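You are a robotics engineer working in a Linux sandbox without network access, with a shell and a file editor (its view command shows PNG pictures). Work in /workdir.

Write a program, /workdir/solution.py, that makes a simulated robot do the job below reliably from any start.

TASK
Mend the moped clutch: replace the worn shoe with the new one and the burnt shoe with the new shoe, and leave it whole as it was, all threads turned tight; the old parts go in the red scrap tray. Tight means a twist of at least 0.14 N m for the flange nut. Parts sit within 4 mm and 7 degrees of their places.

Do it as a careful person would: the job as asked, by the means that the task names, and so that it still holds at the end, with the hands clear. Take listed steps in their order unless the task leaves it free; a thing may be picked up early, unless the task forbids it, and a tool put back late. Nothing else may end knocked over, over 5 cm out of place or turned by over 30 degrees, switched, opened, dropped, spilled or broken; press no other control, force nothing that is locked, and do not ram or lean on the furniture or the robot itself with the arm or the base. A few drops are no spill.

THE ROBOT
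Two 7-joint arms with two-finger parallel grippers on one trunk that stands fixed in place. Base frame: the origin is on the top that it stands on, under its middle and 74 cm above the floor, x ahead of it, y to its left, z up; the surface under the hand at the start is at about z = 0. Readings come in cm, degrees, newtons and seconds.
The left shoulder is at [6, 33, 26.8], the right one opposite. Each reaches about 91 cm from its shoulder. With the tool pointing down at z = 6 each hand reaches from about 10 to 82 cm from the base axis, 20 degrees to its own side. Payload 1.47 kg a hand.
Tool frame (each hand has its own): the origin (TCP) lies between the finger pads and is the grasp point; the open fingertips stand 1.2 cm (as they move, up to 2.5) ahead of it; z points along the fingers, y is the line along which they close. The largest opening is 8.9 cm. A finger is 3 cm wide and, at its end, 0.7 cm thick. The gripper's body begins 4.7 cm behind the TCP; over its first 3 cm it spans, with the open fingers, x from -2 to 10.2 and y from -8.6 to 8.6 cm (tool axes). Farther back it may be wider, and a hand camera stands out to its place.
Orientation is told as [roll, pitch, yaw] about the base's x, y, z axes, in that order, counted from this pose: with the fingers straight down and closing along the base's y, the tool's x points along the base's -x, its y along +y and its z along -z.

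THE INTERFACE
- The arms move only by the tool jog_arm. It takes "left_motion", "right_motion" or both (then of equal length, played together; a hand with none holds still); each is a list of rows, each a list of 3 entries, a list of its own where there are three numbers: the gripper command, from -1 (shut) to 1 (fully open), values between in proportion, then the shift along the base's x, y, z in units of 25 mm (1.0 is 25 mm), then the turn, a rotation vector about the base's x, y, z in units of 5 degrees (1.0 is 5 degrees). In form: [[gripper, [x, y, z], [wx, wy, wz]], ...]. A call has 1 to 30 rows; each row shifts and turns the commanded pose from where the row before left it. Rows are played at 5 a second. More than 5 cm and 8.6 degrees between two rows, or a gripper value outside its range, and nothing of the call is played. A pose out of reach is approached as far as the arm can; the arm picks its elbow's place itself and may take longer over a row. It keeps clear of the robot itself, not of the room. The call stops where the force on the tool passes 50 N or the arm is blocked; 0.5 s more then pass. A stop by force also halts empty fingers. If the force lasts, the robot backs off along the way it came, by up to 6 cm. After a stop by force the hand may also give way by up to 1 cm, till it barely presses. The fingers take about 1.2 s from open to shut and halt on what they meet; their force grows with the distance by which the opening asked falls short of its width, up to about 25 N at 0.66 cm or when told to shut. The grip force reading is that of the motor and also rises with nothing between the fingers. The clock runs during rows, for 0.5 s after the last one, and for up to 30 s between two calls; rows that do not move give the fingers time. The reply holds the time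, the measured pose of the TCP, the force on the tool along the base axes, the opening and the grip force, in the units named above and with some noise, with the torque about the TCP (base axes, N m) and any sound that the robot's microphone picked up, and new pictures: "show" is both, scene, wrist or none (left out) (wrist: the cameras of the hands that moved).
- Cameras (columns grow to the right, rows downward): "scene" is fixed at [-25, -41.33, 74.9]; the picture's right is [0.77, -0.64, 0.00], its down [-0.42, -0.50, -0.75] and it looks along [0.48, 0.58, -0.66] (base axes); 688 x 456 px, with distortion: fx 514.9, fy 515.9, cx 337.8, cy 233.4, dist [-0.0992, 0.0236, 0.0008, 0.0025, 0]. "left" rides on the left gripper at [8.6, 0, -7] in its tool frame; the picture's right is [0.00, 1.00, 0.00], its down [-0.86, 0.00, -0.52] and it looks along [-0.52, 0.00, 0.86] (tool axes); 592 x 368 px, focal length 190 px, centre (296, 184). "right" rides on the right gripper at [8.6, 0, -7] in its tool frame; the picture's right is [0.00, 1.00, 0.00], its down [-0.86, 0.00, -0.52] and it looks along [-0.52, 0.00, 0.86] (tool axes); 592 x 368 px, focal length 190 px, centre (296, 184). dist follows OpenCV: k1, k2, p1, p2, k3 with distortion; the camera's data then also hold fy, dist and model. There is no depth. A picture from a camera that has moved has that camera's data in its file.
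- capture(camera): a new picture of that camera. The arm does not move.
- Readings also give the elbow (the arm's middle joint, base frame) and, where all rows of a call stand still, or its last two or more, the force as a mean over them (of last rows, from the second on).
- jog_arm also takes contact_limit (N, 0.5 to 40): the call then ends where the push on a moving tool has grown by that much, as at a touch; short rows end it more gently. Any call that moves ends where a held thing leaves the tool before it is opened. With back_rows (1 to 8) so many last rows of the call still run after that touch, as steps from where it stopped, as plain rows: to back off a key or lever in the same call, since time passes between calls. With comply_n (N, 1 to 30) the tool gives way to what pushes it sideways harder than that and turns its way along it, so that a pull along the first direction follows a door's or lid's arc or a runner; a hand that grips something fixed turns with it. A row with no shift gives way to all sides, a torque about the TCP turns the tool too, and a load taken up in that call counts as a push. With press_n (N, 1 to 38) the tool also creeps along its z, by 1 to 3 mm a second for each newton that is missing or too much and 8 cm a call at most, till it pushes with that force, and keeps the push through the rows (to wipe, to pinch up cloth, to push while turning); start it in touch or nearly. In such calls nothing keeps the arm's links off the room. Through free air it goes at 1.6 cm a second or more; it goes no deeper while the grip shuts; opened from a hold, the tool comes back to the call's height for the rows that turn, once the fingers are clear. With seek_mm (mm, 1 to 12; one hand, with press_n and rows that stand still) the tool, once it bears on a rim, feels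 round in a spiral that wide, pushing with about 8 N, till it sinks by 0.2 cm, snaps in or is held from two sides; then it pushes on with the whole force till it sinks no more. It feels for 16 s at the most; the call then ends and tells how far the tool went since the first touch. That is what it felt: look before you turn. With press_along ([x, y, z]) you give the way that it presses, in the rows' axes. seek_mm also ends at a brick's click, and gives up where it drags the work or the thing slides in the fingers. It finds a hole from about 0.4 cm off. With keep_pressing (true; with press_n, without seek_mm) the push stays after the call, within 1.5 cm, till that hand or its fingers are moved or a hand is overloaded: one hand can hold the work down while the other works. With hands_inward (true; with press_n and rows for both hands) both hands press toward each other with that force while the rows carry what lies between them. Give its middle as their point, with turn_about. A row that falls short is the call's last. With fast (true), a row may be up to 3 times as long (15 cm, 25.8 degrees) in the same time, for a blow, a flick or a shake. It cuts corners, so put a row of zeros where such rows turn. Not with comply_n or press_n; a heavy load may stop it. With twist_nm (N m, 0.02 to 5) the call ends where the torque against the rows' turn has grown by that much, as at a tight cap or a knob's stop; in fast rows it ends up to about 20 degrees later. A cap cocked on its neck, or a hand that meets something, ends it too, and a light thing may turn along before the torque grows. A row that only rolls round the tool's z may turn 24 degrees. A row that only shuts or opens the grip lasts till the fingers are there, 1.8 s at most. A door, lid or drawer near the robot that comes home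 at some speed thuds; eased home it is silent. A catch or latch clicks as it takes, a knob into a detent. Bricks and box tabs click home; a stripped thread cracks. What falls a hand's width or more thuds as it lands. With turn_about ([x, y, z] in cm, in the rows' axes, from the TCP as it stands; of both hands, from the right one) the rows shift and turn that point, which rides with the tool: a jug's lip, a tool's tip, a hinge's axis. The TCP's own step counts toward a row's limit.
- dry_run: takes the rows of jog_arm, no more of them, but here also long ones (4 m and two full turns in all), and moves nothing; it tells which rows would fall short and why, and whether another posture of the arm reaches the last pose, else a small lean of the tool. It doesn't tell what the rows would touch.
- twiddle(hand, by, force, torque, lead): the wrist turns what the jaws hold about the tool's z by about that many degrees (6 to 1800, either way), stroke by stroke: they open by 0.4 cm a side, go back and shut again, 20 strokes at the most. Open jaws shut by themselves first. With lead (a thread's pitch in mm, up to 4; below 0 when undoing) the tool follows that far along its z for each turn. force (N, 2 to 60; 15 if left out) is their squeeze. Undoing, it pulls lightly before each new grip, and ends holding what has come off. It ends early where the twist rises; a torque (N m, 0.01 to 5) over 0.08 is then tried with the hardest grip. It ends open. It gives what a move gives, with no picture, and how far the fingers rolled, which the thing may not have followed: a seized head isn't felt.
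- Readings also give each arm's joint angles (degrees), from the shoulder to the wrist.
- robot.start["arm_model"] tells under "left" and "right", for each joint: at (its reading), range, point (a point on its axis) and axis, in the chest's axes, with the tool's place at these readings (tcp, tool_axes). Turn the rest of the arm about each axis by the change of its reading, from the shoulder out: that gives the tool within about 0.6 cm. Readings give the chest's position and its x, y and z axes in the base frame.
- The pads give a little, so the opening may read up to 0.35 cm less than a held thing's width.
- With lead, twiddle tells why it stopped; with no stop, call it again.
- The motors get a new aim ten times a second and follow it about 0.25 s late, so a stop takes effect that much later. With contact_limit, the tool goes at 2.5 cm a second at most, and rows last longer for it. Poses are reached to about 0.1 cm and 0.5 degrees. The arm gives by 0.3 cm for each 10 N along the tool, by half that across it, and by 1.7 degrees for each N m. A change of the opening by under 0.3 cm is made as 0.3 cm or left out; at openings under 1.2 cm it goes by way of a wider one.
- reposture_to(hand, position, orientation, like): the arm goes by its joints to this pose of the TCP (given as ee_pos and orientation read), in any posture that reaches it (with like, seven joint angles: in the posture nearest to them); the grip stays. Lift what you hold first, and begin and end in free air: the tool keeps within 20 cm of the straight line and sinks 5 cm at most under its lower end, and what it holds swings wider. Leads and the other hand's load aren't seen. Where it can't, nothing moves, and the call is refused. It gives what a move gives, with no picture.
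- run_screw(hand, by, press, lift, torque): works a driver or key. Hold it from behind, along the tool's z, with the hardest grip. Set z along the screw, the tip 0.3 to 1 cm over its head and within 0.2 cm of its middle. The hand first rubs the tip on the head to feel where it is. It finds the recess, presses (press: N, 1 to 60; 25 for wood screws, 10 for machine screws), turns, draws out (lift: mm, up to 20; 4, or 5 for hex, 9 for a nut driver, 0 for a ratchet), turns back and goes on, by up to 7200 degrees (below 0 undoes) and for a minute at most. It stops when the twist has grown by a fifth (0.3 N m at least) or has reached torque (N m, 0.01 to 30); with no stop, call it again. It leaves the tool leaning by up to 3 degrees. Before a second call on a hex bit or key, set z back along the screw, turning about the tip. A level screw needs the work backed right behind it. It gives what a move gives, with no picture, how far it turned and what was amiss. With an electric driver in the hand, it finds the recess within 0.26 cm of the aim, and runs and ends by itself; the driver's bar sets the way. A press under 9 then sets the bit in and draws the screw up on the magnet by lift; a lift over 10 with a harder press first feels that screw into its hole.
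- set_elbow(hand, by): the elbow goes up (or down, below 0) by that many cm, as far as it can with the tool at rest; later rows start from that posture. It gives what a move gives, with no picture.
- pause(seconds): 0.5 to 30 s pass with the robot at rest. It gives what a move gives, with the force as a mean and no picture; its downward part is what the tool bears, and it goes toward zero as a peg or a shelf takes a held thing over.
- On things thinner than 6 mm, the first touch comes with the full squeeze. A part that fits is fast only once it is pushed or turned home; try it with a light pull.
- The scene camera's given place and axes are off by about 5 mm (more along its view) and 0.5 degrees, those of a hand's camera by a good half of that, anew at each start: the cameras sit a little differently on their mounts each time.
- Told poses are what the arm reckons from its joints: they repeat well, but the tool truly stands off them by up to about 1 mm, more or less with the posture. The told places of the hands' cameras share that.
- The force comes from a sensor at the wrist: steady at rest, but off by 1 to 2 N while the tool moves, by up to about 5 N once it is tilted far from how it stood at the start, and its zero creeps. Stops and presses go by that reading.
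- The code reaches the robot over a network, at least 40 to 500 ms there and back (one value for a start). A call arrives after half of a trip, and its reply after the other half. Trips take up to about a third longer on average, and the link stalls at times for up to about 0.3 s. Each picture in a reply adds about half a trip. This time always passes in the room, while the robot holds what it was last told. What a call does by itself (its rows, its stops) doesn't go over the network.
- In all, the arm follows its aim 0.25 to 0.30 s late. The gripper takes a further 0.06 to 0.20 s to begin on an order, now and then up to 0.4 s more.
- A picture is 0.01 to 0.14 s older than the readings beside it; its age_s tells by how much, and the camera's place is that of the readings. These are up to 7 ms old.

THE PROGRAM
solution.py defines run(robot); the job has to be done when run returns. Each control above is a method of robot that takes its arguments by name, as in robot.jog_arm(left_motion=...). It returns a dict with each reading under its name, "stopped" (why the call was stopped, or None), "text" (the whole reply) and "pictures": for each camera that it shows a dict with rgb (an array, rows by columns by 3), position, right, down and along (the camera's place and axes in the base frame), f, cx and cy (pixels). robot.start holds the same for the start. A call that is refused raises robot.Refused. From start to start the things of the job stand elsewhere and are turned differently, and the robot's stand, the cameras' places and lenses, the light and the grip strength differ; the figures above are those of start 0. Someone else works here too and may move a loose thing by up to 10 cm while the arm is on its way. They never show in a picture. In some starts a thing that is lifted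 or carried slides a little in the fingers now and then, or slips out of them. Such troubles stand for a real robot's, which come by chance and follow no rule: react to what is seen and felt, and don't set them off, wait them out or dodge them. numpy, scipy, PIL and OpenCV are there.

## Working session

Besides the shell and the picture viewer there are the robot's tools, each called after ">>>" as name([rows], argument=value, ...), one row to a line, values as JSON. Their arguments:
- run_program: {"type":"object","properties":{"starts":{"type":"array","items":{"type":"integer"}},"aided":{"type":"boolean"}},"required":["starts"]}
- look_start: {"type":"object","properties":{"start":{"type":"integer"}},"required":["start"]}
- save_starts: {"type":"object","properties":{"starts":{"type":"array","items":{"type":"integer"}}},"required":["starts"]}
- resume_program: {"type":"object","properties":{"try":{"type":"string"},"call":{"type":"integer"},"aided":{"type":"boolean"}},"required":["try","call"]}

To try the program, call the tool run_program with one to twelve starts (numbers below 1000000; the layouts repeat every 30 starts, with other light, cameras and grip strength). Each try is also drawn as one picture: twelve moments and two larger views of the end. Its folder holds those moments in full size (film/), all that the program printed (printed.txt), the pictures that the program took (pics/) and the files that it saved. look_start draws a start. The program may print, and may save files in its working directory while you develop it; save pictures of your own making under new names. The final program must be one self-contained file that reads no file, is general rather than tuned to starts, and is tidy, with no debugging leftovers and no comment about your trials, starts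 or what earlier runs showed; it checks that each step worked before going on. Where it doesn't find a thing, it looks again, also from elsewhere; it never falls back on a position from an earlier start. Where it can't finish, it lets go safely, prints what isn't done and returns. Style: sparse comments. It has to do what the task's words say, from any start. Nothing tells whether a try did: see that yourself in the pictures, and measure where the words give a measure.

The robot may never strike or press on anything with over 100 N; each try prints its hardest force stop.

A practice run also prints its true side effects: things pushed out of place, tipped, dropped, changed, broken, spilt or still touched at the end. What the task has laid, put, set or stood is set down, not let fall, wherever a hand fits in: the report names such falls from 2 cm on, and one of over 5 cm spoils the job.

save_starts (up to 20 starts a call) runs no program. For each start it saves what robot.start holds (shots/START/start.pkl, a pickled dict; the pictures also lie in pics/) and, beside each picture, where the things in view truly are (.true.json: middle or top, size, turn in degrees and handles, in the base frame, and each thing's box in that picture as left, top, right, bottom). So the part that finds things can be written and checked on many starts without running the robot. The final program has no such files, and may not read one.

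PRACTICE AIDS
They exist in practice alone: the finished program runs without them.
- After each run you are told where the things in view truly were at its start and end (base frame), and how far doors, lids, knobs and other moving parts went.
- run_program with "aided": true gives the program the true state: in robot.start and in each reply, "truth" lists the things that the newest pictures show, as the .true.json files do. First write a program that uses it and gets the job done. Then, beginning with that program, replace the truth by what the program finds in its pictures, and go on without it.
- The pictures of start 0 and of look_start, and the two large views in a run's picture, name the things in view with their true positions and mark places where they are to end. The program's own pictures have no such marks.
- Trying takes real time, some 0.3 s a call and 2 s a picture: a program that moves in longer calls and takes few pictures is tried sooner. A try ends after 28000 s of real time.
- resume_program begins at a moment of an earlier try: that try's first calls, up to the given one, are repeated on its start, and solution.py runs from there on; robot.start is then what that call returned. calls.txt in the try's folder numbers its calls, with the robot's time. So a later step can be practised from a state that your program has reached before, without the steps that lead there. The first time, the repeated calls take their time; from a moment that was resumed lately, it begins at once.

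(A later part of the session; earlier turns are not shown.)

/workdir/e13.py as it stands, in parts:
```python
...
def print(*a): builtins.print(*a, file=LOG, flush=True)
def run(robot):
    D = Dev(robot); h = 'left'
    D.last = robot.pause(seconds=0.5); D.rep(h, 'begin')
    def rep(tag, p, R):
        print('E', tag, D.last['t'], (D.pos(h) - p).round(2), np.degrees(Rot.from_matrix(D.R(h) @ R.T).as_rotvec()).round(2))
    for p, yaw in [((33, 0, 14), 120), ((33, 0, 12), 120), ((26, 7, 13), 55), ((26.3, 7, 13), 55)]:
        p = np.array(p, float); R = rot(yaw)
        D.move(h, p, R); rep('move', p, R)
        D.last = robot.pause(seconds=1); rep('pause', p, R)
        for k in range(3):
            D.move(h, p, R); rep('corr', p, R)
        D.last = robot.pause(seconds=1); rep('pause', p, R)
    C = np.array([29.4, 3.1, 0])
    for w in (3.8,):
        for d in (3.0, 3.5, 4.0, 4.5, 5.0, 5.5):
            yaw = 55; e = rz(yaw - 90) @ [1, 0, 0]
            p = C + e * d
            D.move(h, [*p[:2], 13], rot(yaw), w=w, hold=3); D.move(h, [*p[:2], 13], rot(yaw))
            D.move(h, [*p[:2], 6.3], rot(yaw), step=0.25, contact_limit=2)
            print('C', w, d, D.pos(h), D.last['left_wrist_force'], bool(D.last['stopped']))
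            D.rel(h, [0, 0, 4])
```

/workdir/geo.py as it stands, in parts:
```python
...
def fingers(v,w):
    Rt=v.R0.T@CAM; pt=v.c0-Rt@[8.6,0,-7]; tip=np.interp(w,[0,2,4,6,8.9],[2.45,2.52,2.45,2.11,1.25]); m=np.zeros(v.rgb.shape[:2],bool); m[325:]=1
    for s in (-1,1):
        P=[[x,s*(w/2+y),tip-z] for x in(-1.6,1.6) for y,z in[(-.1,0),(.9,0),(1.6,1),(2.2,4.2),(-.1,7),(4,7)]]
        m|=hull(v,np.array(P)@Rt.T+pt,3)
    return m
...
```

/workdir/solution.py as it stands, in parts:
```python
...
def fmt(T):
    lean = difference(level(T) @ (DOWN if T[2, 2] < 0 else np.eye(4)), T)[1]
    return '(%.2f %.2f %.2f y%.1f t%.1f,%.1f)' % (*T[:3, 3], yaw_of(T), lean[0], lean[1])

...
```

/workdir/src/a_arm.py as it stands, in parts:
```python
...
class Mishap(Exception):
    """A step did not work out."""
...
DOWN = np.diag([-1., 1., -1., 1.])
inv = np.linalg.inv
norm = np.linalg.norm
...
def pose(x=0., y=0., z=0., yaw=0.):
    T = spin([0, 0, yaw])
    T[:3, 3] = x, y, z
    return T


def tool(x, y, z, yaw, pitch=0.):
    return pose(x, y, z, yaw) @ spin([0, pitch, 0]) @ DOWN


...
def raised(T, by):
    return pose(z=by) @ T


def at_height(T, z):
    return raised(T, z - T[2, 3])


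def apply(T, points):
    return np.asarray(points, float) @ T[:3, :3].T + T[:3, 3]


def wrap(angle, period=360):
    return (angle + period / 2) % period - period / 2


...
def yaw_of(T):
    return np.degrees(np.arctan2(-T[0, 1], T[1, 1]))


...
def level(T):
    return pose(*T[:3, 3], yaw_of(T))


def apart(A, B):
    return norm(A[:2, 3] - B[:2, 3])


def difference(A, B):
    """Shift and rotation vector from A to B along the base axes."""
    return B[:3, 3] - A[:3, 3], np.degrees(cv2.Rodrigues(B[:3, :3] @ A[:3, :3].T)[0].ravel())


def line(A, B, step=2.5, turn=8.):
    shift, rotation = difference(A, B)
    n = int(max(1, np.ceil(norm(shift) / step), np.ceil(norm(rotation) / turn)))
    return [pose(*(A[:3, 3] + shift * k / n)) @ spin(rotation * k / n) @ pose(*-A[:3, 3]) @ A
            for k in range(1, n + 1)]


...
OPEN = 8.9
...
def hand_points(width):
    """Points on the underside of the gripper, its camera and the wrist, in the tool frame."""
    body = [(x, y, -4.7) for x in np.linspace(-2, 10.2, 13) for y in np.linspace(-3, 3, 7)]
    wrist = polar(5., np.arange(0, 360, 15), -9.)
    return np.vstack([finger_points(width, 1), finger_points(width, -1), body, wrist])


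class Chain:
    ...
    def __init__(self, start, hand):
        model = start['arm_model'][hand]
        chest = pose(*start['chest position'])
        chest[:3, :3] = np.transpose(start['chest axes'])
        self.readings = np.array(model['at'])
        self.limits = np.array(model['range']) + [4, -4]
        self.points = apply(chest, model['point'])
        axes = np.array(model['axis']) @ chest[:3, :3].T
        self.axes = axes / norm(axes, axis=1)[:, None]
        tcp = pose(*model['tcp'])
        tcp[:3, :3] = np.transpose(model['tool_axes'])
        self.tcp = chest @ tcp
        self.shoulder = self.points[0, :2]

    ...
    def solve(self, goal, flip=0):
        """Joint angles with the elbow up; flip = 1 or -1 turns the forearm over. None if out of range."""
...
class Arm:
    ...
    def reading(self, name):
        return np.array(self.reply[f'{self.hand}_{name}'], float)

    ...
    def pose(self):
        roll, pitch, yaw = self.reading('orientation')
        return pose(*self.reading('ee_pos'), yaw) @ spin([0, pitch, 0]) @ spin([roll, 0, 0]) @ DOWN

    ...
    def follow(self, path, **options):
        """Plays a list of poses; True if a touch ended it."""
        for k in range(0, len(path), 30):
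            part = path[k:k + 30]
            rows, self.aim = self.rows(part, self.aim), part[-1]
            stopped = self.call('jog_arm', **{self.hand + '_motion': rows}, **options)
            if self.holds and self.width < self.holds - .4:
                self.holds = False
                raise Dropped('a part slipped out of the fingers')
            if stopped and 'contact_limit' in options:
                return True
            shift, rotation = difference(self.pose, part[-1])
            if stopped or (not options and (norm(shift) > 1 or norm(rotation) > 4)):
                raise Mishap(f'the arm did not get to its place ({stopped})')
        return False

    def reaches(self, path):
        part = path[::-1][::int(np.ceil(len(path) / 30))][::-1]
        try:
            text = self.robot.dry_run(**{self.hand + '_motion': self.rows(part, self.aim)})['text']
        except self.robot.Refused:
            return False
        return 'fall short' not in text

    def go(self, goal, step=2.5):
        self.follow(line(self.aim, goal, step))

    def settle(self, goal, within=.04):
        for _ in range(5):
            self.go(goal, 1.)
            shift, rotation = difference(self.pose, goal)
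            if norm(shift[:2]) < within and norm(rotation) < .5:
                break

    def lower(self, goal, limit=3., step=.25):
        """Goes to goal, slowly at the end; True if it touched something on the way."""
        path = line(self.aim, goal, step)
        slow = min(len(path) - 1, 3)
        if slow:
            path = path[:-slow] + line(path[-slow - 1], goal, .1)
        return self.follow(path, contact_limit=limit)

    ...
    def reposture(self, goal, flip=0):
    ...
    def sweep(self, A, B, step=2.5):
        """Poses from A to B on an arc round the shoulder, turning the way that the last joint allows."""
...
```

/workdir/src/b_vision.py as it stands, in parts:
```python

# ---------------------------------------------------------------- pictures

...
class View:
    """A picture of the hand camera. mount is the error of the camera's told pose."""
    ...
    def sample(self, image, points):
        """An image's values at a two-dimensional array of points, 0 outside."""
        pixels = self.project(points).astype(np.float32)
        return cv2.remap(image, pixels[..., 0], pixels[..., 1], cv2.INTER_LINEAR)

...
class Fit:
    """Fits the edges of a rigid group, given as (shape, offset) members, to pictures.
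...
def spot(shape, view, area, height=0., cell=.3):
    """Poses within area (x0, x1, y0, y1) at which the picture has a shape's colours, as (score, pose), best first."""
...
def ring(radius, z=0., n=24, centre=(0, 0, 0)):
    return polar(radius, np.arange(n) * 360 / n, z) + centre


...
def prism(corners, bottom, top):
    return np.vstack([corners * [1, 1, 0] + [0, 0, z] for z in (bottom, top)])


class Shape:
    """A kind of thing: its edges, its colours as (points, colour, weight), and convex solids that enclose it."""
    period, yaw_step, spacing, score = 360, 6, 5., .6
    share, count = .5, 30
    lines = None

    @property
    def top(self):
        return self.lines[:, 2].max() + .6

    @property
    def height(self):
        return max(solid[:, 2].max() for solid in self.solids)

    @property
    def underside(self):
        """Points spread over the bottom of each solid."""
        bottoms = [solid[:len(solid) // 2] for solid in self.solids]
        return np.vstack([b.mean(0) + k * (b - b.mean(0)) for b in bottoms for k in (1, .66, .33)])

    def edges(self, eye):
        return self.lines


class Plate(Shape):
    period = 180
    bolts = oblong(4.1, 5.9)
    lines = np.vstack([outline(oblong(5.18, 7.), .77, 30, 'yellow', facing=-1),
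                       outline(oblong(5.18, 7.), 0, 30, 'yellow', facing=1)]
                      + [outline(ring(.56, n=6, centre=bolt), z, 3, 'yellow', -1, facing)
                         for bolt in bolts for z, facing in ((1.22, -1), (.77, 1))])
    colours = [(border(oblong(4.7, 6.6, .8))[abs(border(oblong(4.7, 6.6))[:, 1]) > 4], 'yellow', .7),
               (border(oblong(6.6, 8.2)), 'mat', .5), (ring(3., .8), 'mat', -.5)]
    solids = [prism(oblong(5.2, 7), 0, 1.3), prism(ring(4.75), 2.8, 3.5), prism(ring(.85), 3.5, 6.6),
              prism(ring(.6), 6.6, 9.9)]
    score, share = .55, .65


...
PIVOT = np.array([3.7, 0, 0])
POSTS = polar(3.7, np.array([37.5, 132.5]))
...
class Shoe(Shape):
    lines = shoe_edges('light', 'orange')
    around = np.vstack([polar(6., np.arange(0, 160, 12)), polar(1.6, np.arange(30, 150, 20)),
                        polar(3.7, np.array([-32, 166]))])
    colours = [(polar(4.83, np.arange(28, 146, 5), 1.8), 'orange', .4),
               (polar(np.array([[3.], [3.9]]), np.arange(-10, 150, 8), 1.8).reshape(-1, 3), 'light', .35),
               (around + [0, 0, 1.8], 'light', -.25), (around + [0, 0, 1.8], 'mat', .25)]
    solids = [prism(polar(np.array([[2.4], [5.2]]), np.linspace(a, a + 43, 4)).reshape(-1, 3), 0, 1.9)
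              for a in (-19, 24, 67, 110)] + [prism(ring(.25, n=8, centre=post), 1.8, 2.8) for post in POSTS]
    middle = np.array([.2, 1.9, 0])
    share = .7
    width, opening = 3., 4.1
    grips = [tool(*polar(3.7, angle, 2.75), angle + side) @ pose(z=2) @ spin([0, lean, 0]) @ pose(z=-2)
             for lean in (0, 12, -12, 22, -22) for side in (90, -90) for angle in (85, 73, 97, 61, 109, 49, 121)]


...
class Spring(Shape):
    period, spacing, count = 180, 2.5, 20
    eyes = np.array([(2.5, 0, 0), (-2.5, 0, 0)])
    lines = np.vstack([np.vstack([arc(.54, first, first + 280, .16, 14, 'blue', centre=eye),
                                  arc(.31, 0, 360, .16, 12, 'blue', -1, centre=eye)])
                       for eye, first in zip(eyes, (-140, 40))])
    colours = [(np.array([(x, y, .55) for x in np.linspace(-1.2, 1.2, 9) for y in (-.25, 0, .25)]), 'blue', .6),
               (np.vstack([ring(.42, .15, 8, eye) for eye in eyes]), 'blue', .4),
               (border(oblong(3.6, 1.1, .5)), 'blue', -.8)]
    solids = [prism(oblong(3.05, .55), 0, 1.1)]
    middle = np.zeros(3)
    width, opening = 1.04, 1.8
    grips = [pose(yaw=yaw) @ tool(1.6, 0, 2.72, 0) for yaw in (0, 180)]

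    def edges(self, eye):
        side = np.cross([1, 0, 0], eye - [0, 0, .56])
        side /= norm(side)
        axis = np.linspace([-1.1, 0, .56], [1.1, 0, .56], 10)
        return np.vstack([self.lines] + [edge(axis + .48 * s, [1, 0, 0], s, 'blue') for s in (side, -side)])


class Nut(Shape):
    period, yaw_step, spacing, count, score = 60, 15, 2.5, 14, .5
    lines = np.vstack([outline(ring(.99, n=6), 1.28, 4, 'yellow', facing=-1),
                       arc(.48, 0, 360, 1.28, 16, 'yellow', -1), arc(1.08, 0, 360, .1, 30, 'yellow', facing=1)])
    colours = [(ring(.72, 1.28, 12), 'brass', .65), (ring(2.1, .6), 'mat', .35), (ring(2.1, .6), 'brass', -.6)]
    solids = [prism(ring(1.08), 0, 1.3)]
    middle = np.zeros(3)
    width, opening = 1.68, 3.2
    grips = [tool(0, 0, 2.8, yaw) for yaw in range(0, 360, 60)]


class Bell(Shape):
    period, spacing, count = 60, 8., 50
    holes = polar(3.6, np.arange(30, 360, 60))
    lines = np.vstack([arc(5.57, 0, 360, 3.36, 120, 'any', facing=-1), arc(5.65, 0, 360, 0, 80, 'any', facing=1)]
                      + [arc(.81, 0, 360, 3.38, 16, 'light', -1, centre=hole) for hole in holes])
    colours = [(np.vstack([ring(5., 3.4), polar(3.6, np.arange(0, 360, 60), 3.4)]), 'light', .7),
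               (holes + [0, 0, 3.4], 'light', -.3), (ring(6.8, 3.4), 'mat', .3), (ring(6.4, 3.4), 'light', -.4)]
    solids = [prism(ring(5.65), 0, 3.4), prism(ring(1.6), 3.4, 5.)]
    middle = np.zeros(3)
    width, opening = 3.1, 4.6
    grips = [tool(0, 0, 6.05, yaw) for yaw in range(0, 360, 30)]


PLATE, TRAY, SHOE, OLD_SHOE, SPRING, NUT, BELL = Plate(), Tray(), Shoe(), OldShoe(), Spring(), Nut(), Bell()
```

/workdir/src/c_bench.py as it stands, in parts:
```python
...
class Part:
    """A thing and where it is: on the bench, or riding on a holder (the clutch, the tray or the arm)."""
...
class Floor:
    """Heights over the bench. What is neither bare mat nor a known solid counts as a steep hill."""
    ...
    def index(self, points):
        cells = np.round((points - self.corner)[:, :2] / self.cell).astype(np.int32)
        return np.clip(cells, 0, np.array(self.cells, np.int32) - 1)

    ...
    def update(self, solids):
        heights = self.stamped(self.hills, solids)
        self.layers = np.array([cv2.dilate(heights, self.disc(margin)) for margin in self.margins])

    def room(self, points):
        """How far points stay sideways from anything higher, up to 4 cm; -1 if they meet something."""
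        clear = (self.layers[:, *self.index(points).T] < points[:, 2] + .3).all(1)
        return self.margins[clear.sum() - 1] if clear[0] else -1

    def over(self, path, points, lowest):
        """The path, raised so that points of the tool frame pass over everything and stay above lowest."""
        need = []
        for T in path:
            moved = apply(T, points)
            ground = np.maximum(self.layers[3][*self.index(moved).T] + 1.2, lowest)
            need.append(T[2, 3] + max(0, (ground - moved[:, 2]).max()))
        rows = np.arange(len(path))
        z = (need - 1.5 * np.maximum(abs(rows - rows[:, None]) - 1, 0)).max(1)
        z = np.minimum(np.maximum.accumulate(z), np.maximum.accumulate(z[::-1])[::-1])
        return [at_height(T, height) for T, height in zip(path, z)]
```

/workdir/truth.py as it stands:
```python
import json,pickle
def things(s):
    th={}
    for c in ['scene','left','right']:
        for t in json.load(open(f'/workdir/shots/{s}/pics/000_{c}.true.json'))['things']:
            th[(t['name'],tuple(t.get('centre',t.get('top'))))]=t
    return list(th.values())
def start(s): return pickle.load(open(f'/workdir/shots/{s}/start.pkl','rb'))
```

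```bash
cd /workdir; python - <<'E'
s=open('src/c_bench.py').read()
s=s.replace('''        clear = (self.layers[:, *self.index(points).T] < points[:, 2] + .3).all(1)
''','''        clear = (self.under(points) < points[:, 2] + .3).all(1)
''').replace("np.maximum(self.layers[3][*self.index(moved).T] + 1.2, lowest)","np.maximum(self.under(moved)[3] + 1.2, lowest)")
s=s.replace('''    def room(self, points):''','''    def under(self, points):
        """The greatest height within each margin of each point."""
        rows, columns = self.index(points).T
        return self.layers[:, rows, columns]

    def room(self, points):''')
open('src/c_bench.py','w').write(s)
E
cat > src/d_worker.py <<'E'


# ---------------------------------------------------------------- handling

EYE = np.eye(4)
BENCH = (-8, 56, -40, 50)
LOOKOUTS = [tool(26, 18, 30, 0, 31), tool(24, -6, 30, 0, 31), tool(36, -10, 29, 180), tool(36, 12, 29, 180),
            tool(33, 34, 29, 180)]


class Worker:
    """Looks for parts and moves them with the left arm."""

    def __init__(self, robot):
        self.robot = robot
        self.arm = Arm(robot, 'left')
        self.mount = EYE
        self.parts = []
        self.floor = self.plate = None

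    def solids(self, but=()):
        return [solid for part in self.parts if part not in but and part.holder not in but for solid in part.solids]

    def look(self):
        return View(self.robot.capture(camera='left')['pictures']['left'], self.mount, self.arm.pose, self.arm.width)

    # ---- getting about

    def routes(self, goal):
        """The direct way to goal, and ways on which the wrist does all its turning at one place."""
        arm, start = self.arm, self.arm.aim
        step = 2.5 if arm.holds else 4
        yield [start] + arm.sweep(start, goal, step)
        for via in (start, goal, self.plate.pose, pose(26, 14), pose(32, 28)):
            bearing = arm.chain.bearing(via)[1]
            before, after = (tool(*via[:2, 3], max(start[2, 3], goal[2, 3]), yaw_of(T) + bearing - arm.chain.bearing(T)[1])
                             for T in (start, goal))
            yield [start] + arm.sweep(start, before, step) + arm.sweep(before, after) + arm.sweep(after, goal, step)

    def travel(self, goal, end=None):
        """Goes to goal over everything in the way, unless goal, or end after it, is out of reach."""
        arm = self.arm
        self.floor.update(self.solids(but=[arm]))
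        load = [apply(part.offset, part.shape.underside) for part in self.parts if part.holder is arm]
        points = np.vstack([hand_points(arm.width), hand_points(max(arm.opening, 1))] + load)
        paths = [self.floor.over(route, points, 3.3 if load else 5.5) for route in self.routes(goal)]
        for path in sorted(paths, key=lambda path: max(T[2, 3] for T in path) + .15 * len(path))[:3]:
            if max(T[2, 3] for T in path) > max(30, goal[2, 3], arm.z) + 1:
                break
            path = line(arm.aim, path[0]) + path + [path[-1]] + line(path[-1], goal)
            if arm.reaches(path + ([] if end is None else line(goal, end))):
                arm.follow(path)
                return True
        return False

    def must_travel(self, goal):
        if not self.travel(goal):
            raise Mishap('there is no way to a place that the hand has to get to')

    def turn_forearm(self, flip):
        """With the forearm turned over, the hand reaches things close to the shoulder."""
        if flip != self.arm.flip:
            high, turned = (tool(26, 16, 32, -40 if state else 140) for state in (self.arm.flip, flip))
            if not self.travel(high):
                self.arm.go(at_height(self.arm.aim, 28))
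            self.arm.reposture(turned, flip)

    def overviews(self):
        """Pictures of the whole bench from above."""
        arm = self.arm
        arm.opening = OPEN
        arm.go(at_height(arm.aim, max(arm.z, 30)))
        arm.reposture(LOOKOUTS[0])
        for lookout in LOOKOUTS:
            arm.follow(arm.sweep(arm.aim, lookout, 4.5))
            yield self.look()

    # ---- finding things

    def sightings(self, shape, views, area=BENCH, height=0., cell=.3):
        """Distinct poses at which the views show a shape, the surest first."""
        found = []
        for view in views:
            for score, T in spot(shape, view, area, height, cell):
                hiding = [apply(T, solid) for solid in shape.solids + shape.covers]
                fit = Fit([(shape, EYE)], [view], T, (.5, .5, 0, 0, 0, 6), hiding, (4, 3, 2, 1.5))
                if fit.good:
                    found.append((score * fit.share ** 2, fit.pose))
        ranked = [T for _, T in sorted(found, key=lambda sighting: -sighting[0])]
        return [T for k, T in enumerate(ranked) if all(apart(T, other) > shape.spacing / 2 for other in ranked[:k])]

    def refit(self, part, view, spread, reaches=(6, 4, 2.5, 1.5)):
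        """Corrects the pose of a part that is about where it is thought to be."""
        fit = Fit([(part.shape, EYE)], [view], part.pose, spread, self.solids(), reaches)
        note('refit', part.name, fit, part.pose)
        if fit.good:
            part.place(fit.pose, part.holder)
        return fit.good

    def sight_clutch(self):
        """Takes a picture and sets the clutch where it is for the arm's present posture."""
        view = self.look()
        self.refit(self.plate, view, (.1, .1, .07, 0, 0, .1))
        return view

    def sight_held(self, part, view):
        centre = self.arm.pose @ pose(z=1.7)
        offset = inv(centre) @ part.pose
        fit = Fit([(part.shape, offset)], [view], centre, part.shape.play, part.solids, (10, 7, 4, 2.5, 1.5))
        note('held', part.name, fit, centre)
        if fit.good:
            part.place(fit.pose @ offset, self.arm)
        return fit.good

    def recognise(self, part, view, reach):
        """Looks in one picture for a loose part within reach of where it was."""
        shape, was = part.shape, part.pose
        if self.refit(part, view, (.4, .4, .03, 0, 0, 4)):
            return True
        x, y = was[:2, 3]
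        twins = [other.pose for other in self.parts if other.shape is shape and other is not part]
        area = (max(x - reach, BENCH[0]), min(x + reach, BENCH[1]), max(y - reach, BENCH[2]), min(y + reach, BENCH[3]))
        for T in self.sightings(shape, [view], area):
            if all(apart(T, twin) > shape.spacing / 2 for twin in twins):
                part.place(pose(*T[:3, 3], yaw_of(was) + wrap(yaw_of(T) - yaw_of(was), shape.period)))
                return True
        return False

    def search(self, part):
        for view in self.overviews():
            if self.recognise(part, view, 99):
                return
        raise Mishap(f'the {part.name} is not to be seen')

    # ---- picking up and putting down

    def approach(self, part, grips, rise):
        """Brings the hand to rise above the best of the grips that can be had, and returns that grip."""
        arm, options = self.arm, []
        self.floor.update(self.solids(but=[part, part.holder or part]))
        for rank, grip in enumerate(grips):
            T = part.pose @ grip
            room = self.floor.room(apply(T, hand_points(part.shape.opening)))
            for flip in (0, 1, -1) if room > 0 else ():
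                slack = arm.chain.slack(T, flip)
                if slack > 0:
                    cost = 40 * abs(flip) + 20 * (grip is not part.grip) + .2 * rank + 12 / room + 60 / (slack + 3)
                    options.append((cost, flip, grip))
        for _, flip, grip in sorted(options, key=lambda option: option[0])[:24]:
            self.turn_forearm(flip)
            arm.opening = part.shape.opening
            if self.travel(raised(part.pose @ grip, rise), part.pose @ grip):
                return grip
        raise Mishap(f'the {part.name} is out of reach')

    def grasp(self, part, grip):
        """Goes down over the part and shuts the fingers; backs off if it is not between them."""
        arm, shape, hover = self.arm, part.shape, self.arm.aim
        goal = part.pose @ grip
        arm.settle(at_height(goal, arm.z))
        arm.follow(line(arm.aim, raised(goal, 3.2), .5), contact_limit=5)
        arm.settle(raised(goal, 3.2))
        arm.lower(goal, 4, .35)
        offset = inv(arm.pose) @ part.pose
        if arm.z < goal[2, 3] + .4 and abs(arm.grip(0) - shape.width) < .5:
            arm.holds = arm.width
            part.holder, part.offset = arm, offset
            return True
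        note('missed', part.name, arm.width, arm.z - goal[2, 3])
        arm.grip(shape.opening)
        arm.go(at_height(arm.aim, hover[2, 3]))
        return False

    def pick(self, part):
        """Picks a loose part up, if possible with its own grip, and returns the grip."""
        for _ in range(7):
            grip = self.approach(part, part.shape.grips, 6.5)
            was = part.pose
            if not self.recognise(part, self.look(), 13):
                self.search(part)
            elif norm(apply(was, grip[:3, 3]) - apply(part.pose, grip[:3, 3])) < 1.2 and \
                    abs(wrap(yaw_of(part.pose) - yaw_of(was))) < 10 and self.grasp(part, grip):
                return grip
        raise Mishap(f'the {part.name} could not be picked up')

    def take(self, part):
        """Ends with a loose part held by its own grip, setting it down at a handier place on the way if need be."""
        for _ in range(4):
            if self.pick(part) is part.grip and not self.arm.flip:
                return
            self.park(part)
        raise Mishap(f'the {part.name} could not be gripped the right way')

    def release(self, part, T, holder=None):
        self.arm.grip(part.shape.opening)
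        part.place(T, holder)
        self.arm.follow(line(self.arm.aim, raised(self.arm.aim, 3), .6))

    def set_down(self, part, place, holder=None):
        """Lowers the held part till it stands; False if it meets something too early."""
        arm, hover = self.arm, self.arm.aim
        goal = place @ inv(part.offset)
        if arm.follow(line(arm.aim, raised(goal, 1.2), .4), contact_limit=4):
            arm.go(hover)
            return False
        arm.lower(raised(goal, -.8), 2.5, .18)
        self.release(part, at_height(level(part.pose), place[2, 3]), holder)
        return True

    def carry(self, part, places):
        """Carries the held part over the first of the places that is in reach, and returns that place."""
        arm = self.arm
        within = (T for T in places if arm.chain.slack(T @ inv(part.offset), arm.flip) > 5)
        for place in itertools.islice(within, 12):
            goal = place @ inv(part.offset)
            if self.travel(raised(goal, 3.5), goal):
                return place
        raise Mishap(f'there is no place for the {part.name}')

    def park(self, part):
        """Sets the held part down on free mat, where its own grip can be had."""
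        arm, shape, taken = self.arm, part.shape, []
        hand = hand_points(shape.opening)
        points = np.vstack([shape.underside, apply(inv(part.offset), hand), apply(part.grip, hand)])
        for _ in range(4):
            self.floor.update(self.solids(but=[arm]) + taken)
            ranked = []
            for x, y in itertools.product(range(10, 52, 2), range(-36, 44, 2)):
                if 25 < arm.chain.bearing(pose(x, y))[0] < 62 and self.floor.room(np.array([[x, y, 0.]])) == 4:
                    for turn in range(-180, 180, 30):
                        T = pose(x, y, 0, yaw_of(part.pose) + turn)
                        room = self.floor.room(apply(T, points))
                        if room > 0:
                            ranked.append((30 / room + .3 * apart(T, self.plate.pose) + abs(turn) / 90, T))
            ranked = (T for _, T in sorted(ranked, key=lambda option: option[0]))
            place = self.carry(part, (T for T in ranked if arm.chain.slack(T @ part.grip) > 12))
            if self.set_down(part, place):
                return
            taken += [apply(place, prism(ring(6), 0, 3))]
        raise Mishap(f'the {part.name} could not be set down')

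    def insert(self, part, seat, rise):
        """Lowers the held part from rise above its seat on the clutch till it is home."""
        arm = self.arm
        self.must_travel(raised(self.plate.pose @ seat @ inv(part.offset), rise + .7))
        for miss in [np.zeros(3)] * 2 + list(ring(.12, n=4)) + list(ring(.22, n=6)):
            self.sight_held(part, self.sight_clutch())
            goal = pose(*miss) @ self.plate.pose @ seat @ inv(part.offset)
            arm.settle(raised(goal, rise))
            note('insert', part.name, fmt(goal), fmt(arm.pose))
            touched = arm.lower(raised(goal, -.25), 2.5, .15)
            note('   down', touched, arm.z - goal[2, 3], fmt(arm.pose), arm.reading('wrist_force'), arm.reading('moment'))
            if arm.z < goal[2, 3] + .25:
                return
            arm.follow(line(arm.aim, raised(goal, rise + .3), .5))
        raise Mishap(f'the {part.name} does not go into its place')
E
cat > src/e_repair.py <<'E'


# ---------------------------------------------------------------- the repair

BELL_SEAT, NUT_SEAT = pose(z=3.56), pose(z=8.6)
SHOE_SEATS = [pose(z=3.5, yaw=yaw) for yaw in (-90, 90)]
SPRING_SEATS = [pose(yaw=yaw) @ pose(y=2.728, z=5.34) for yaw in (-5, 175)]
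SWING = 45.
PITCH = 1.25


def swung(angle):
    """A shoe's move as it swings out about its pin."""
    return pose(*PIVOT, -angle) @ pose(*-PIVOT)


class Repair(Worker):
    def add(self, name, shape, offset, holder=None):
        self.parts.append(Part(name, shape, offset, holder))
        return self.parts[-1]

    def survey(self):
        right = Arm(self.robot, 'right')
        right.go(at_height(right.aim, 36))
        right.reposture(tool(38, -38, 36, 180))
        views = list(self.overviews())
        plates, trays, shoes = (self.sightings(shape, views, cell=.4) for shape in (PLATE, TRAY, SHOE))
        if not (plates and trays and len(shoes) > 1):
            raise Mishap('the clutch, the tray and two new shoes are not all to be seen')
        self.plate = self.add('clutch', PLATE, pose(*plates[0][:3, 3], wrap(yaw_of(plates[0]), 180)))
        self.tray = self.add('scrap tray', TRAY, trays[0])
        self.new = [self.add('new shoe', SHOE, T) for T in shoes[:2]]
        self.old = [self.add('old shoe', OLD_SHOE, seat, self.plate) for seat in SHOE_SEATS]
        self.springs = [self.add('spring', SPRING, seat, self.plate) for seat in SPRING_SEATS]
        self.bell = self.add('bell', BELL, BELL_SEAT, self.plate)
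        self.nut = self.add('nut', NUT, NUT_SEAT, self.plate)
        self.floor = Floor(views, self.solids())

    def calibrate(self):
        """Finds how the hand camera sits on its mount from four sides of the clutch."""
        bearing = self.arm.chain.bearing(self.plate.pose)[1]
        views = [self.look() for turn in (315, 225, 135, 45)
                 if self.travel(tool(*self.plate.pose[:2, 3], 17, bearing + turn))]
        members = [(PLATE, EYE), (BELL, BELL_SEAT), (NUT, NUT_SEAT)]
        fit = views and Fit(members, views, self.plate.pose, (1, 1, 0, 0, 0, 3), self.solids(),
                            (10, 8, 6, 4, 2.5, 1.5, 1.5), (.3,) * 6)
        if len(views) < 3 or not fit.good:
            raise Mishap('the clutch does not look as it should')
        note('calibrated', len(views), fit, self.plate.pose, fit.mount[:3, 3], difference(EYE, fit.mount)[1])
        self.mount = fit.mount
        self.plate.place(fit.pose)

    def reach_for(self, part, grips, rise):
        """Hovers over a part on the clutch and takes a close look."""
        part.grip = self.approach(part, grips, rise)
        self.refit(part, self.sight_clutch(), (.1, .1, .03, 0, 0, 2), (3, 2, 1.5))

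    def draw(self, part, rise):
        """Lifts the held part straight off the clutch."""
        if self.arm.follow(line(self.arm.aim, raised(self.arm.aim, rise), .35), contact_limit=20):
            raise Mishap(f'the {part.name} is stuck')

    def lift_off(self, part, grips, rise):
        for _ in range(3):
            self.reach_for(part, grips, 6)
            if self.grasp(part, part.grip):
                return self.draw(part, rise)
        raise Mishap(f'the {part.name} could not be gripped')

    def undo_nut(self):
        arm, nut = self.arm, self.nut
        self.reach_for(nut, NUT.grips, 3.5)
        arm.settle(raised(nut.pose @ nut.grip, 2))
        arm.lower(nut.pose @ nut.grip)
        for _ in range(6):
            stopped = arm.call('twiddle', hand=arm.hand, by=-1800, force=30, lead=-PITCH)
            note('twiddle', stopped, fmt(arm.pose), arm.width, arm.reply['text'][:300])
            if stopped and 'come off' in stopped:
                break
        else:
            raise Mishap('the nut does not come off')
        arm.opening, arm.holds = 0, arm.width
        nut.holder, nut.offset = arm, inv(nut.grip)
        self.draw(nut, 1.5)
        self.park(nut)

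    def remove_bell(self):
        self.lift_off(self.bell, BELL.grips, 7.5)
        self.park(self.bell)

    def remove_springs(self):
        for spring in self.springs:
            self.lift_off(spring, SPRING.grips, 2)
            self.park(spring)

    def tell_shoes_apart(self):
        """Puts the worn shoe first: the burnt one is the darker."""
        self.must_travel(tool(*self.plate.pose[:2, 3], 17, self.arm.chain.bearing(self.plate.pose)[1] + 180))
        view = self.sight_clutch()
        faces = {shoe: apply(shoe.pose, SHOE.colours[1][0])[None] for shoe in self.old}
        self.old.sort(key=lambda shoe: -np.median(view.sample(view.light, faces[shoe])))
        note('shades', [np.median(view.sample(view.light, faces[shoe])) for shoe in self.old], fmt(self.old[0].pose))
        self.old[0].name, self.old[1].name = 'worn shoe', 'burnt shoe'

    def swing(self, shoe, start, end):
        """Swings a shoe about its pin, from one angle to another, with its free post between the fingers."""
        arm = self.arm

        def cage(angle, side):
            return self.plate.pose @ shoe.seat @ swung(angle) @ tool(*POSTS[1, :2], 4.58, side)

        sides = sorted((156.25, -23.75), key=lambda side: -min(arm.chain.slack(cage(a, side)) for a in (start, end)))
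        arm.opening = 2.
        side = next((side for side in sides if self.travel(raised(cage(start, side), 4), cage(end, side))), None)
        if side is None:
            raise Mishap(f'the {shoe.name} is out of reach')
        self.refit(shoe, self.sight_clutch(), (.1, .1, .1, 2, 2, 3))
        arm.settle(raised(cage(start, side), 1.5))
        arm.lower(cage(start, side))
        note('caged', arm.z - cage(start, side)[2, 3])
        touched = arm.follow([cage(angle, side) for angle in np.linspace(start, end, 14)], contact_limit=10)
        arm.settle(cage(end, side))
        width = arm.grip(0)
        note('swung', touched, width, fmt(arm.pose), fmt(cage(end, side)), arm.reading('wrist_force'))
        arm.grip(2.)
        arm.follow(line(arm.aim, raised(arm.aim, 2), .6))
        shoe.offset = shoe.seat @ swung(end)
        return .25 < width < .7

    def scrap(self, shoe):
        """Lays the held shoe in the tray, as far back as it goes."""
        points = np.vstack([SHOE.underside, apply(inv(shoe.offset), hand_points(SHOE.opening))])
        for _ in range(5):
            self.floor.update(self.solids(but=[self.arm]))
            ranked = []
            for x, y, yaw in itertools.product(np.arange(-6, 6.1, .5), (-1, 0, 1), range(0, 360, 15)):
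                T = self.tray.pose @ pose(x, y, .4, yaw) @ pose(*-SHOE.middle)
                room = self.floor.room(apply(T, points))
                if room > 0:
                    ranked.append((6 / min(room, 1) - apply(T, SHOE.underside)[:, 0].min(), T))
            place = self.carry(shoe, (T for _, T in sorted(ranked, key=lambda option: option[0])))
            was = self.tray.pose
            view = self.look()
            self.sight_held(shoe, view)
            if not self.recognise(self.tray, view, 13):
                note('no tray')
            if apart(was, self.tray.pose) < 1.5 and self.set_down(shoe, self.tray.pose @ inv(was) @ place, self.tray):
                return
        raise Mishap(f'the {shoe.name} could not be laid in the tray')

    def remove_shoe(self, old):
        self.swing(old, 0, SWING)
        self.lift_off(old, SHOE.grips[:3], 2.6)
        self.scrap(old)

    def fit_shoe(self, old, new):
        new.seat, new.grip = old.seat, old.grip
        self.take(new)
        self.insert(new, new.seat @ swung(SWING), 2.2)
        self.release(new, new.pose, self.plate)
        self.swing(new, SWING, 0)

    def check_shoes(self):
        for turn in (225, 135):
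            self.must_travel(tool(*self.plate.pose[:2, 3], 14, self.arm.chain.bearing(self.plate.pose)[1] + turn))
            view = self.sight_clutch()
            for shoe in self.new:
                self.refit(shoe, view, (.1, .1, .03, 0, 0, 2))
                note('shoe', fmt(inv(shoe.seat) @ shoe.offset))

    def fit_spring(self, spring):
        posts = np.vstack([apply(shoe.offset, POSTS) for shoe in self.new])
        ends = np.array([posts[norm(posts[:, :2] - eye[:2], axis=1).argmin()] for eye in apply(spring.seat, SPRING.eyes)])
        span = ends[0] - ends[1]
        note('span', norm(span))
        seat = pose(*ends.mean(0)[:2], spring.seat[2, 3], np.degrees(np.arctan2(span[1], span[0])))
        self.take(spring)
        self.insert(spring, seat, 1.4)
        self.release(spring, self.plate.pose @ seat, self.plate)
        self.refit(spring, self.sight_clutch(), (.1, .1, .2, 3, 3, 3))

    def fit_bell(self):
        self.take(self.bell)
        self.insert(self.bell, self.bell.seat, 6.8)
        self.release(self.bell, self.bell.pose, self.plate)

    def fit_nut(self):
        arm, nut = self.arm, self.nut
        self.take(nut)
        self.insert(nut, raised(nut.seat, 1.1), .8)
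        for _ in range(6):
            stopped = arm.call('twiddle', hand=arm.hand, by=1800, force=30, lead=PITCH, torque=.22)
            note('twiddle', stopped, fmt(arm.pose), arm.width, arm.reply['text'])
            if stopped:
                break
        self.release(nut, self.plate.pose @ nut.seat, self.plate)

    def steps(self):
        return [('survey', self.survey), ('calibrate', self.calibrate), ('nut off', self.undo_nut),
                ('bell off', self.remove_bell), ('springs off', self.remove_springs), ('apart', self.tell_shoes_apart),
                ('worn out', lambda: self.remove_shoe(self.old[0])),
                ('new 1', lambda: self.fit_shoe(self.old[0], self.new[0])),
                ('burnt out', lambda: self.remove_shoe(self.old[1])),
                ('new 2', lambda: self.fit_shoe(self.old[1], self.new[1])),
                ('check', self.check_shoes),
                ('spring 1', lambda: self.fit_spring(self.springs[0])),
                ('spring 2', lambda: self.fit_spring(self.springs[1])),
                ('bell on', self.fit_bell), ('nut on', self.fit_nut),
                ('clear', lambda: self.travel(LOOKOUTS[0]))]
E
python - <<'E'
s=open('/workdir/src/b_vision.py').read()
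s=s.replace('''    share, count = .5, 30
    lines = None
''','''    share, count = .5, 30
    lines, covers = None, []
''')
s=s.replace('''    score, share = .55, .65
''','''    covers = [prism(ring(5.7), 3.5, 7)]
    score, share = .55, .65
''')
s=s.replace("    width, opening = 3., 4.1\n","    width, opening, play = 3., 4.1, (.3, .15, .3, 1, 3, 3)\n")
s=s.replace("    width, opening = 1.04, 1.8\n","    width, opening, play = 1.04, 1.8, (.2, .1, .15, 1, 2, 1.5)\n")
s=s.replace("    width, opening = 1.68, 3.2\n","    width, opening, play = 1.68, 3.2, (.15, .1, .1, .3, 1, 1)\n")
s=s.replace("    width, opening = 3.1, 4.6\n","    width, opening, play = 3.1, 4.6, (.2, .15, .3, 1, 2, 3)\n")
open('/workdir/src/b_vision.py','w').write(s)
E
cat > src/dev.py <<'E'


import builtins, pickle, base64, traceback, time, zlib
LOG = open('log.txt', 'w')
CALLS = [0]
CLOCK = [0.]
TRUTH = {}
def fmt(T):
    lean = difference(level(T) @ (DOWN if T[2, 2] < 0 else np.eye(4)), T)[1]
    return '(%.2f %.2f %.2f y%.1f t%.1f,%.1f)' % (*T[:3, 3], yaw_of(T), lean[0], lean[1])
def note(*a):
    out, a = [], list(a)
    while a:
        x = a.pop(0)
        if isinstance(x, Fit):
            T = a.pop(0); s, r = difference(T, x.pose)
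            if T[2, 2] < 0: s, r = T[:3, :3].T @ s, T[:3, :3].T @ r
            x = '%s n%d %.2f d%s r%s' % ('ok' if x.good else 'BAD', x.count, x.share, s.round(2), r.round(1))
        elif isinstance(x, np.ndarray): x = x.round(2)
        elif isinstance(x, float): x = round(x, 2)
        out.append(x)
    builtins.print('[%d %.0f]' % (CALLS[0], CLOCK[0]), *out, file=LOG, flush=True)
class Spy:
    def __init__(self, robot): self.r = robot; self.start = robot.start; self.Refused = robot.Refused
    def __getattr__(self, name):
        def call(**k):
            CALLS[0] += 1
            reply = getattr(self.r, name)(**k)
            CLOCK[0] = reply.get('t', CLOCK[0])
            if name == 'capture':
                arm = JOB[0].arm
                pickle.dump((reply['pictures']['left'], arm.pose, arm.width, JOB[0].mount, [(p.name, type(p.shape).__name__, p.pose, getattr(p.holder, 'name', 'arm' if p.holder else None)) for p in JOB[0].parts], reply.get('truth')), open('c%03d.pkl' % CALLS[0], 'wb'))
            if name == 'dry_run' and 'fall short' in reply['text']: note('   short:', reply['text'][:160].replace('\n', ' '))
            if name == 'jog_arm' and reply['stopped'] and 'contact_limit' not in k: note('   STOP', reply['stopped'])
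            if name != 'capture' and name != 'dry_run' and 'sound' in reply['text'].lower(): note('   SOUND', [l for l in reply['text'].split('\n') if 'sound' in l.lower()])
            return reply
        return call
JOB = [None]
SHAPES = dict(PLATE=PLATE, TRAY=TRAY, SHOE=SHOE, OLD_SHOE=OLD_SHOE, SPRING=SPRING, NUT=NUT, BELL=BELL)
def save(job, k):
    P = job.parts
    def ref(v):
        if isinstance(v, Part): return ('part', P.index(v))
        if isinstance(v, list) and v and isinstance(v[0], Part): return ('parts', [P.index(p) for p in v])
        return ('plain', v)
    d = dict(step=k, calls=CALLS[0], start={n: job.robot.start[n] for n in ('arm_model', 'chest position', 'chest axes')},
             arm={n: v for n, v in vars(job.arm).items() if n in ('aim', 'opening', 'flip', 'holds')},
             hills=job.floor.hills.astype(np.float16),
             parts=[(p.name, [n for n, s in SHAPES.items() if s is p.shape][0], p.offset, p.seat,
                     None if p.grip is None else [i for i, g in enumerate(p.shape.grips) if g is p.grip][0],
                     'arm' if p.holder is job.arm else P.index(p.holder) if p.holder else None) for p in P],
             rest={n: ref(v) for n, v in vars(job).items() if n not in ('robot', 'arm', 'parts', 'floor')})
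    open('state%02d.txt' % k, 'w').write('%d\n%s' % (CALLS[0], base64.b64encode(zlib.compress(pickle.dumps(d))).decode()))
def restore(robot, text):
    d = pickle.loads(zlib.decompress(base64.b64decode(text)))
    CALLS[0] = d['calls']
    robot.start = {**robot.pause(seconds=.5), **d['start']}
    job = Repair(robot); vars(job.arm).update(d['arm'])
    for name, shape, offset, seat, grip, _ in d['parts']:
        p = job.add(name, SHAPES[shape], offset); p.seat = seat; p.grip = None if grip is None else p.shape.grips[grip]
    for p, row in zip(job.parts, d['parts']): p.holder = job.arm if row[5] == 'arm' else None if row[5] is None else job.parts[row[5]]
    for n, (kind, v) in d['rest'].items(): setattr(job, n, job.parts[v] if kind == 'part' else [job.parts[i] for i in v] if kind == 'parts' else v)
    job.floor = Floor.__new__(Floor); job.floor.hills = d['hills'].astype(np.float32); job.floor.update(job.solids())
    return job, d['step'] + 1
def run(robot):
    robot = Spy(robot); t0 = time.time()
    job, first = restore(robot, STATE) if STATE else (Repair(robot), 0)
    JOB[0] = job
    try:
        for k, (name, step) in enumerate(job.steps()):
            if first <= k <= LAST:
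                note('=====', k, name, 'real %.0f' % (time.time() - t0))
                step(); save(job, k)
        note('END', 'real %.0f' % (time.time() - t0)); print('END')
    except Exception as e:
        note('FAILED', traceback.format_exc()[-900:]); print('FAILED', repr(e))
E
cat > mk3.sh <<'E'
#!/bin/bash
# usage: mk3.sh last [run_folder state_number]
cd /workdir; cat src/a_arm.py src/b_vision.py src/c_bench.py src/d_worker.py src/e_repair.py src/dev.py > solution.py
echo "LAST = $1" >> solution.py
if [ -n "$2" ]; then f=runs/$2/state$(printf %02d $3).txt; echo "STATE = '$(tail -1 $f)'" >> solution.py; echo "resume $2 at call $(head -1 $f)"; else echo "STATE = None" >> solution.py; fi
python -c "import ast;ast.parse(open('/workdir/solution.py').read())"; python -m pyflakes solution.py 2>/dev/null
E
chmod +x mk3.sh; ./mk3.sh 5
cat > lib.py <<'E'
import pickle,glob,sys,time,json
for f in ['a_arm','b_vision','c_bench','d_worker','e_repair']: exec(open(f'/workdir/src/{f}.py').read())
def note(*a): pass
def fmt(T):
    lean = difference(level(T) @ (DOWN if T[2, 2] < 0 else np.eye(4)), T)[1]
    return '(%.2f %.2f %.2f y%.1f t%.1f,%.1f)' % (*T[:3, 3], yaw_of(T), lean[0], lean[1])
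SH={type(s).__name__:s for s in (PLATE,TRAY,SHOE,OLD_SHOE,SPRING,NUT,BELL)}
E
cat > t3.py <<'E'
exec(open('lib.py').read())
from truth import things,start
ims=[]
for s in [7,20,26,8,27]:
    L=[pickle.load(open(f'runs/017_start{s}/s{k}.pkl','rb')) for k in range(5)]
    V=[View(p,np.eye(4),T,w) for p,T,w in L]
    class R: pass
    r=R(); r.start=start(s); j=Repair(r); t=time.time()
    plates,trays,shoes=(j.sightings(sh,V,cell=.4) for sh in (PLATE,TRAY,SHOE))
    print(s,[fmt(T) for T in plates],[fmt(T) for T in trays],[fmt(T) for T in shoes],time.time()-t)
    j.plate=j.add('c',PLATE,plates[0]); j.add('t',TRAY,trays[0]); [j.add('s',SHOE,T) for T in shoes[:2]]; j.add('b',BELL,BELL_SEAT,j.plate)
    F=Floor(V,j.solids()); h=F.layers[0][::-1,::-1]
    ims.append(cv2.resize(cv2.applyColorMap((255*np.sqrt(np.clip(h/30,0,1))).astype(np.uint8),cv2.COLORMAP_VIRIDIS),None,fx=1.3,fy=1.3))
ims.append(ims[0]*0); cv2.imwrite('v/m.png',np.vstack([np.hstack(ims[:3]),np.hstack(ims[3:])]))
for fl,y in ((0,140),(1,-40),(-1,-40)): print(j.arm.chain.solve(tool(26,16,32,y),fl))
print(j.arm.chain.limits)
E
python t3.py
```

```text
7 ['(14.81 8.00 0.00 y-0.0 t0.0,0.0)'] ['(15.30 -11.51 0.00 y-0.1 t0.0,0.0)'] ['(22.54 30.13 0.00 y166.2 t0.0,0.0)', '(-0.10 22.27 0.00 y-163.9 t0.0,0.0)'] 5.771682024002075
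20 ['(19.51 2.86 0.00 y0.1 t0.0,0.0)'] ['(20.45 -16.46 0.00 y0.1 t0.0,0.0)'] ['(28.95 4.41 0.00 y-39.4 t0.0,0.0)', '(3.83 23.54 0.00 y168.6 t0.0,0.0)'] 5.900259256362915
26 ['(24.06 12.87 0.00 y-0.3 t0.0,0.0)'] ['(25.72 -6.26 0.00 y0.1 t0.0,0.0)'] ['(32.60 31.28 0.00 y-18.0 t0.0,0.0)', '(17.88 42.10 0.00 y-137.7 t0.0,0.0)'] 5.979005813598633
8 ['(29.46 -7.44 0.00 y0.0 t0.0,0.0)'] ['(30.44 -25.84 0.00 y0.2 t0.0,0.0)'] ['(11.65 17.60 0.00 y-122.6 t0.0,0.0)', '(27.66 14.39 0.00 y-56.6 t0.0,0.0)'] 5.888025522232056
27 ['(14.49 2.71 0.00 y0.0 t0.0,0.0)'] ['(15.51 -16.71 0.00 y-0.1 t0.0,0.0)'] ['(14.02 20.20 0.00 y68.2 t0.0,0.0)', '(26.20 -0.36 0.00 y153.9 t0.0,0.0)'] 5.747159957885742
[ 4.03522103e+01 -4.29126562e+01  0.00000000e+00  1.37706455e+02
  2.05409918e-03  8.51959419e+01  3.42482049e-01]
[112.89068841 -26.02824253 -50.38755129 116.40402111 160.
 -81.427913    28.62702515]
[ -32.12836551  -26.01453392   50.41904257  116.38644095 -160.
  -81.429269    -27.86666307]
[[-171.  171.]
 [-112.  114.]
 [-171.  171.]
 [   1.  177.]
 [-171.  171.]
 [ -91.  174.]
 [-171.  171.]]
```

View /workdir/v/m.png

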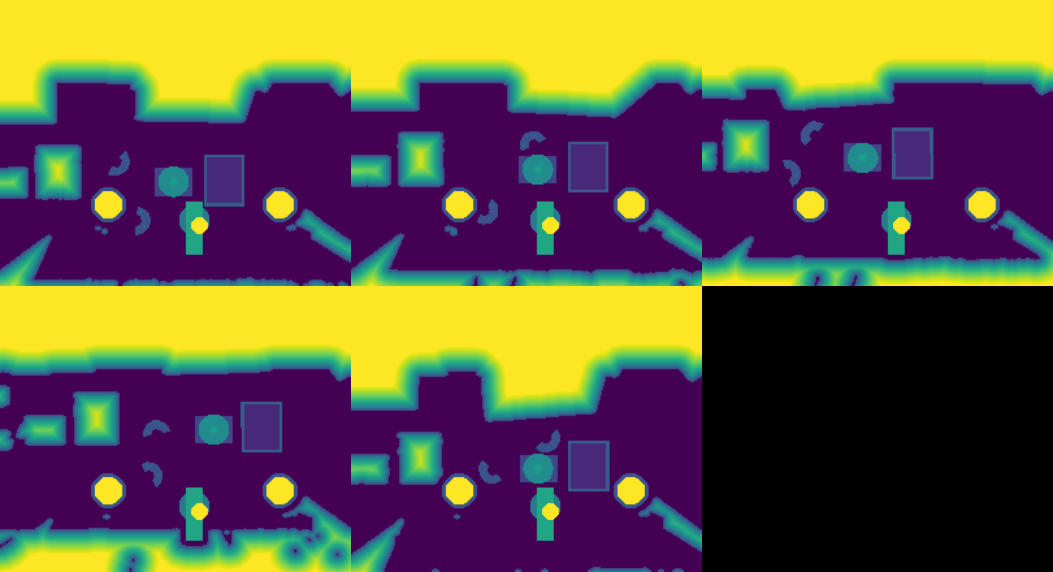

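>>> run_program(starts=[1], aided=true)

```text
start 1: the program ran to its end; ended at 356 s after 98 calls; force stops 0; side effects: none; picture: runs/018_start1/film.png
truly, at the start (base frame, cm): new shoe middle [38.5, 12.4, 1.4], turned 123.0 degrees; new shoe middle [11.7, 16.3, 1.4], turned 147.0 degrees; blue shoe spring middle [29.7, 5.7, 5.9], turned 175.0 degrees; blue shoe spring middle [29.3, 0.3, 5.9], turned 175.0 degrees; clutch bell middle [29.5, 3.0, 6.1], turned -90.0 degrees; flange nut middle [29.5, 3.0, 9.3], turned -90.0 degrees; worn shoe middle [31.4, 2.8, 4.9], turned -90.0 degrees; burnt shoe middle [27.6, 3.2, 4.9], turned 90.0 degrees; red scrap tray top [30.5, -16.5, 0.4], turned -90.0 degrees; clutch leaflet middle [56.0, 11.1, 13.3], turned -92.0 degrees; red plug cap middle [41.4, 43.8, 3.4], turned -90.0 degrees; long head nut middle [36.0, 40.6, 2.1], turned -90.0 degrees; thick washer middle [30.8, 40.6, 2.1], turned -90.0 degrees; long head nut middle [36.0, 45.0, 2.1], turned -90.0 degrees; red scrap tray middle [30.5, -16.5, 1.3], turned -90.0 degrees; thick washer middle [30.8, 45.0, 2.1], turned -90.0 degrees
truly, at the end (base frame, cm): new shoe middle [38.5, 12.4, 1.4], turned 123.0 degrees; new shoe middle [11.7, 16.3, 1.4], turned 147.0 degrees; blue shoe spring middle [39.9, -0.1, 0.5], turned 85.0 degrees; blue shoe spring middle [16.1, 3.9, 0.5], turned 175.0 degrees; clutch bell middle [10.1, -14.1, 2.5], turned -90.0 degrees; flange nut middle [16.0, -2.0, 0.7], turned -130.0 degrees; worn shoe middle [31.4, 2.8, 4.9], turned -90.0 degrees; burnt shoe middle [27.5, 3.2, 4.9], turned 90.0 degrees; red scrap tray top [30.5, -16.5, 0.4], turned -90.0 degrees; red scrap tray middle [30.5, -16.5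, 1.3], turned -90.0 degrees; clutch leaflet middle [56.0, 11.1, 13.3], turned -92.0 degrees; thick washer middle [30.8, 40.6, 2.1], turned -90.0 degrees; hollow dowel middle [25.6, 40.6, 1.6], turned -90.0 degrees; long head nut middle [36.0, 40.6, 2.1], turned -90.0 degrees; red plug cap middle [41.4, 43.8, 3.4], turned -90.0 degrees; thick washer middle [30.8, 45.0, 2.1], turned -90.0 degrees
END
```

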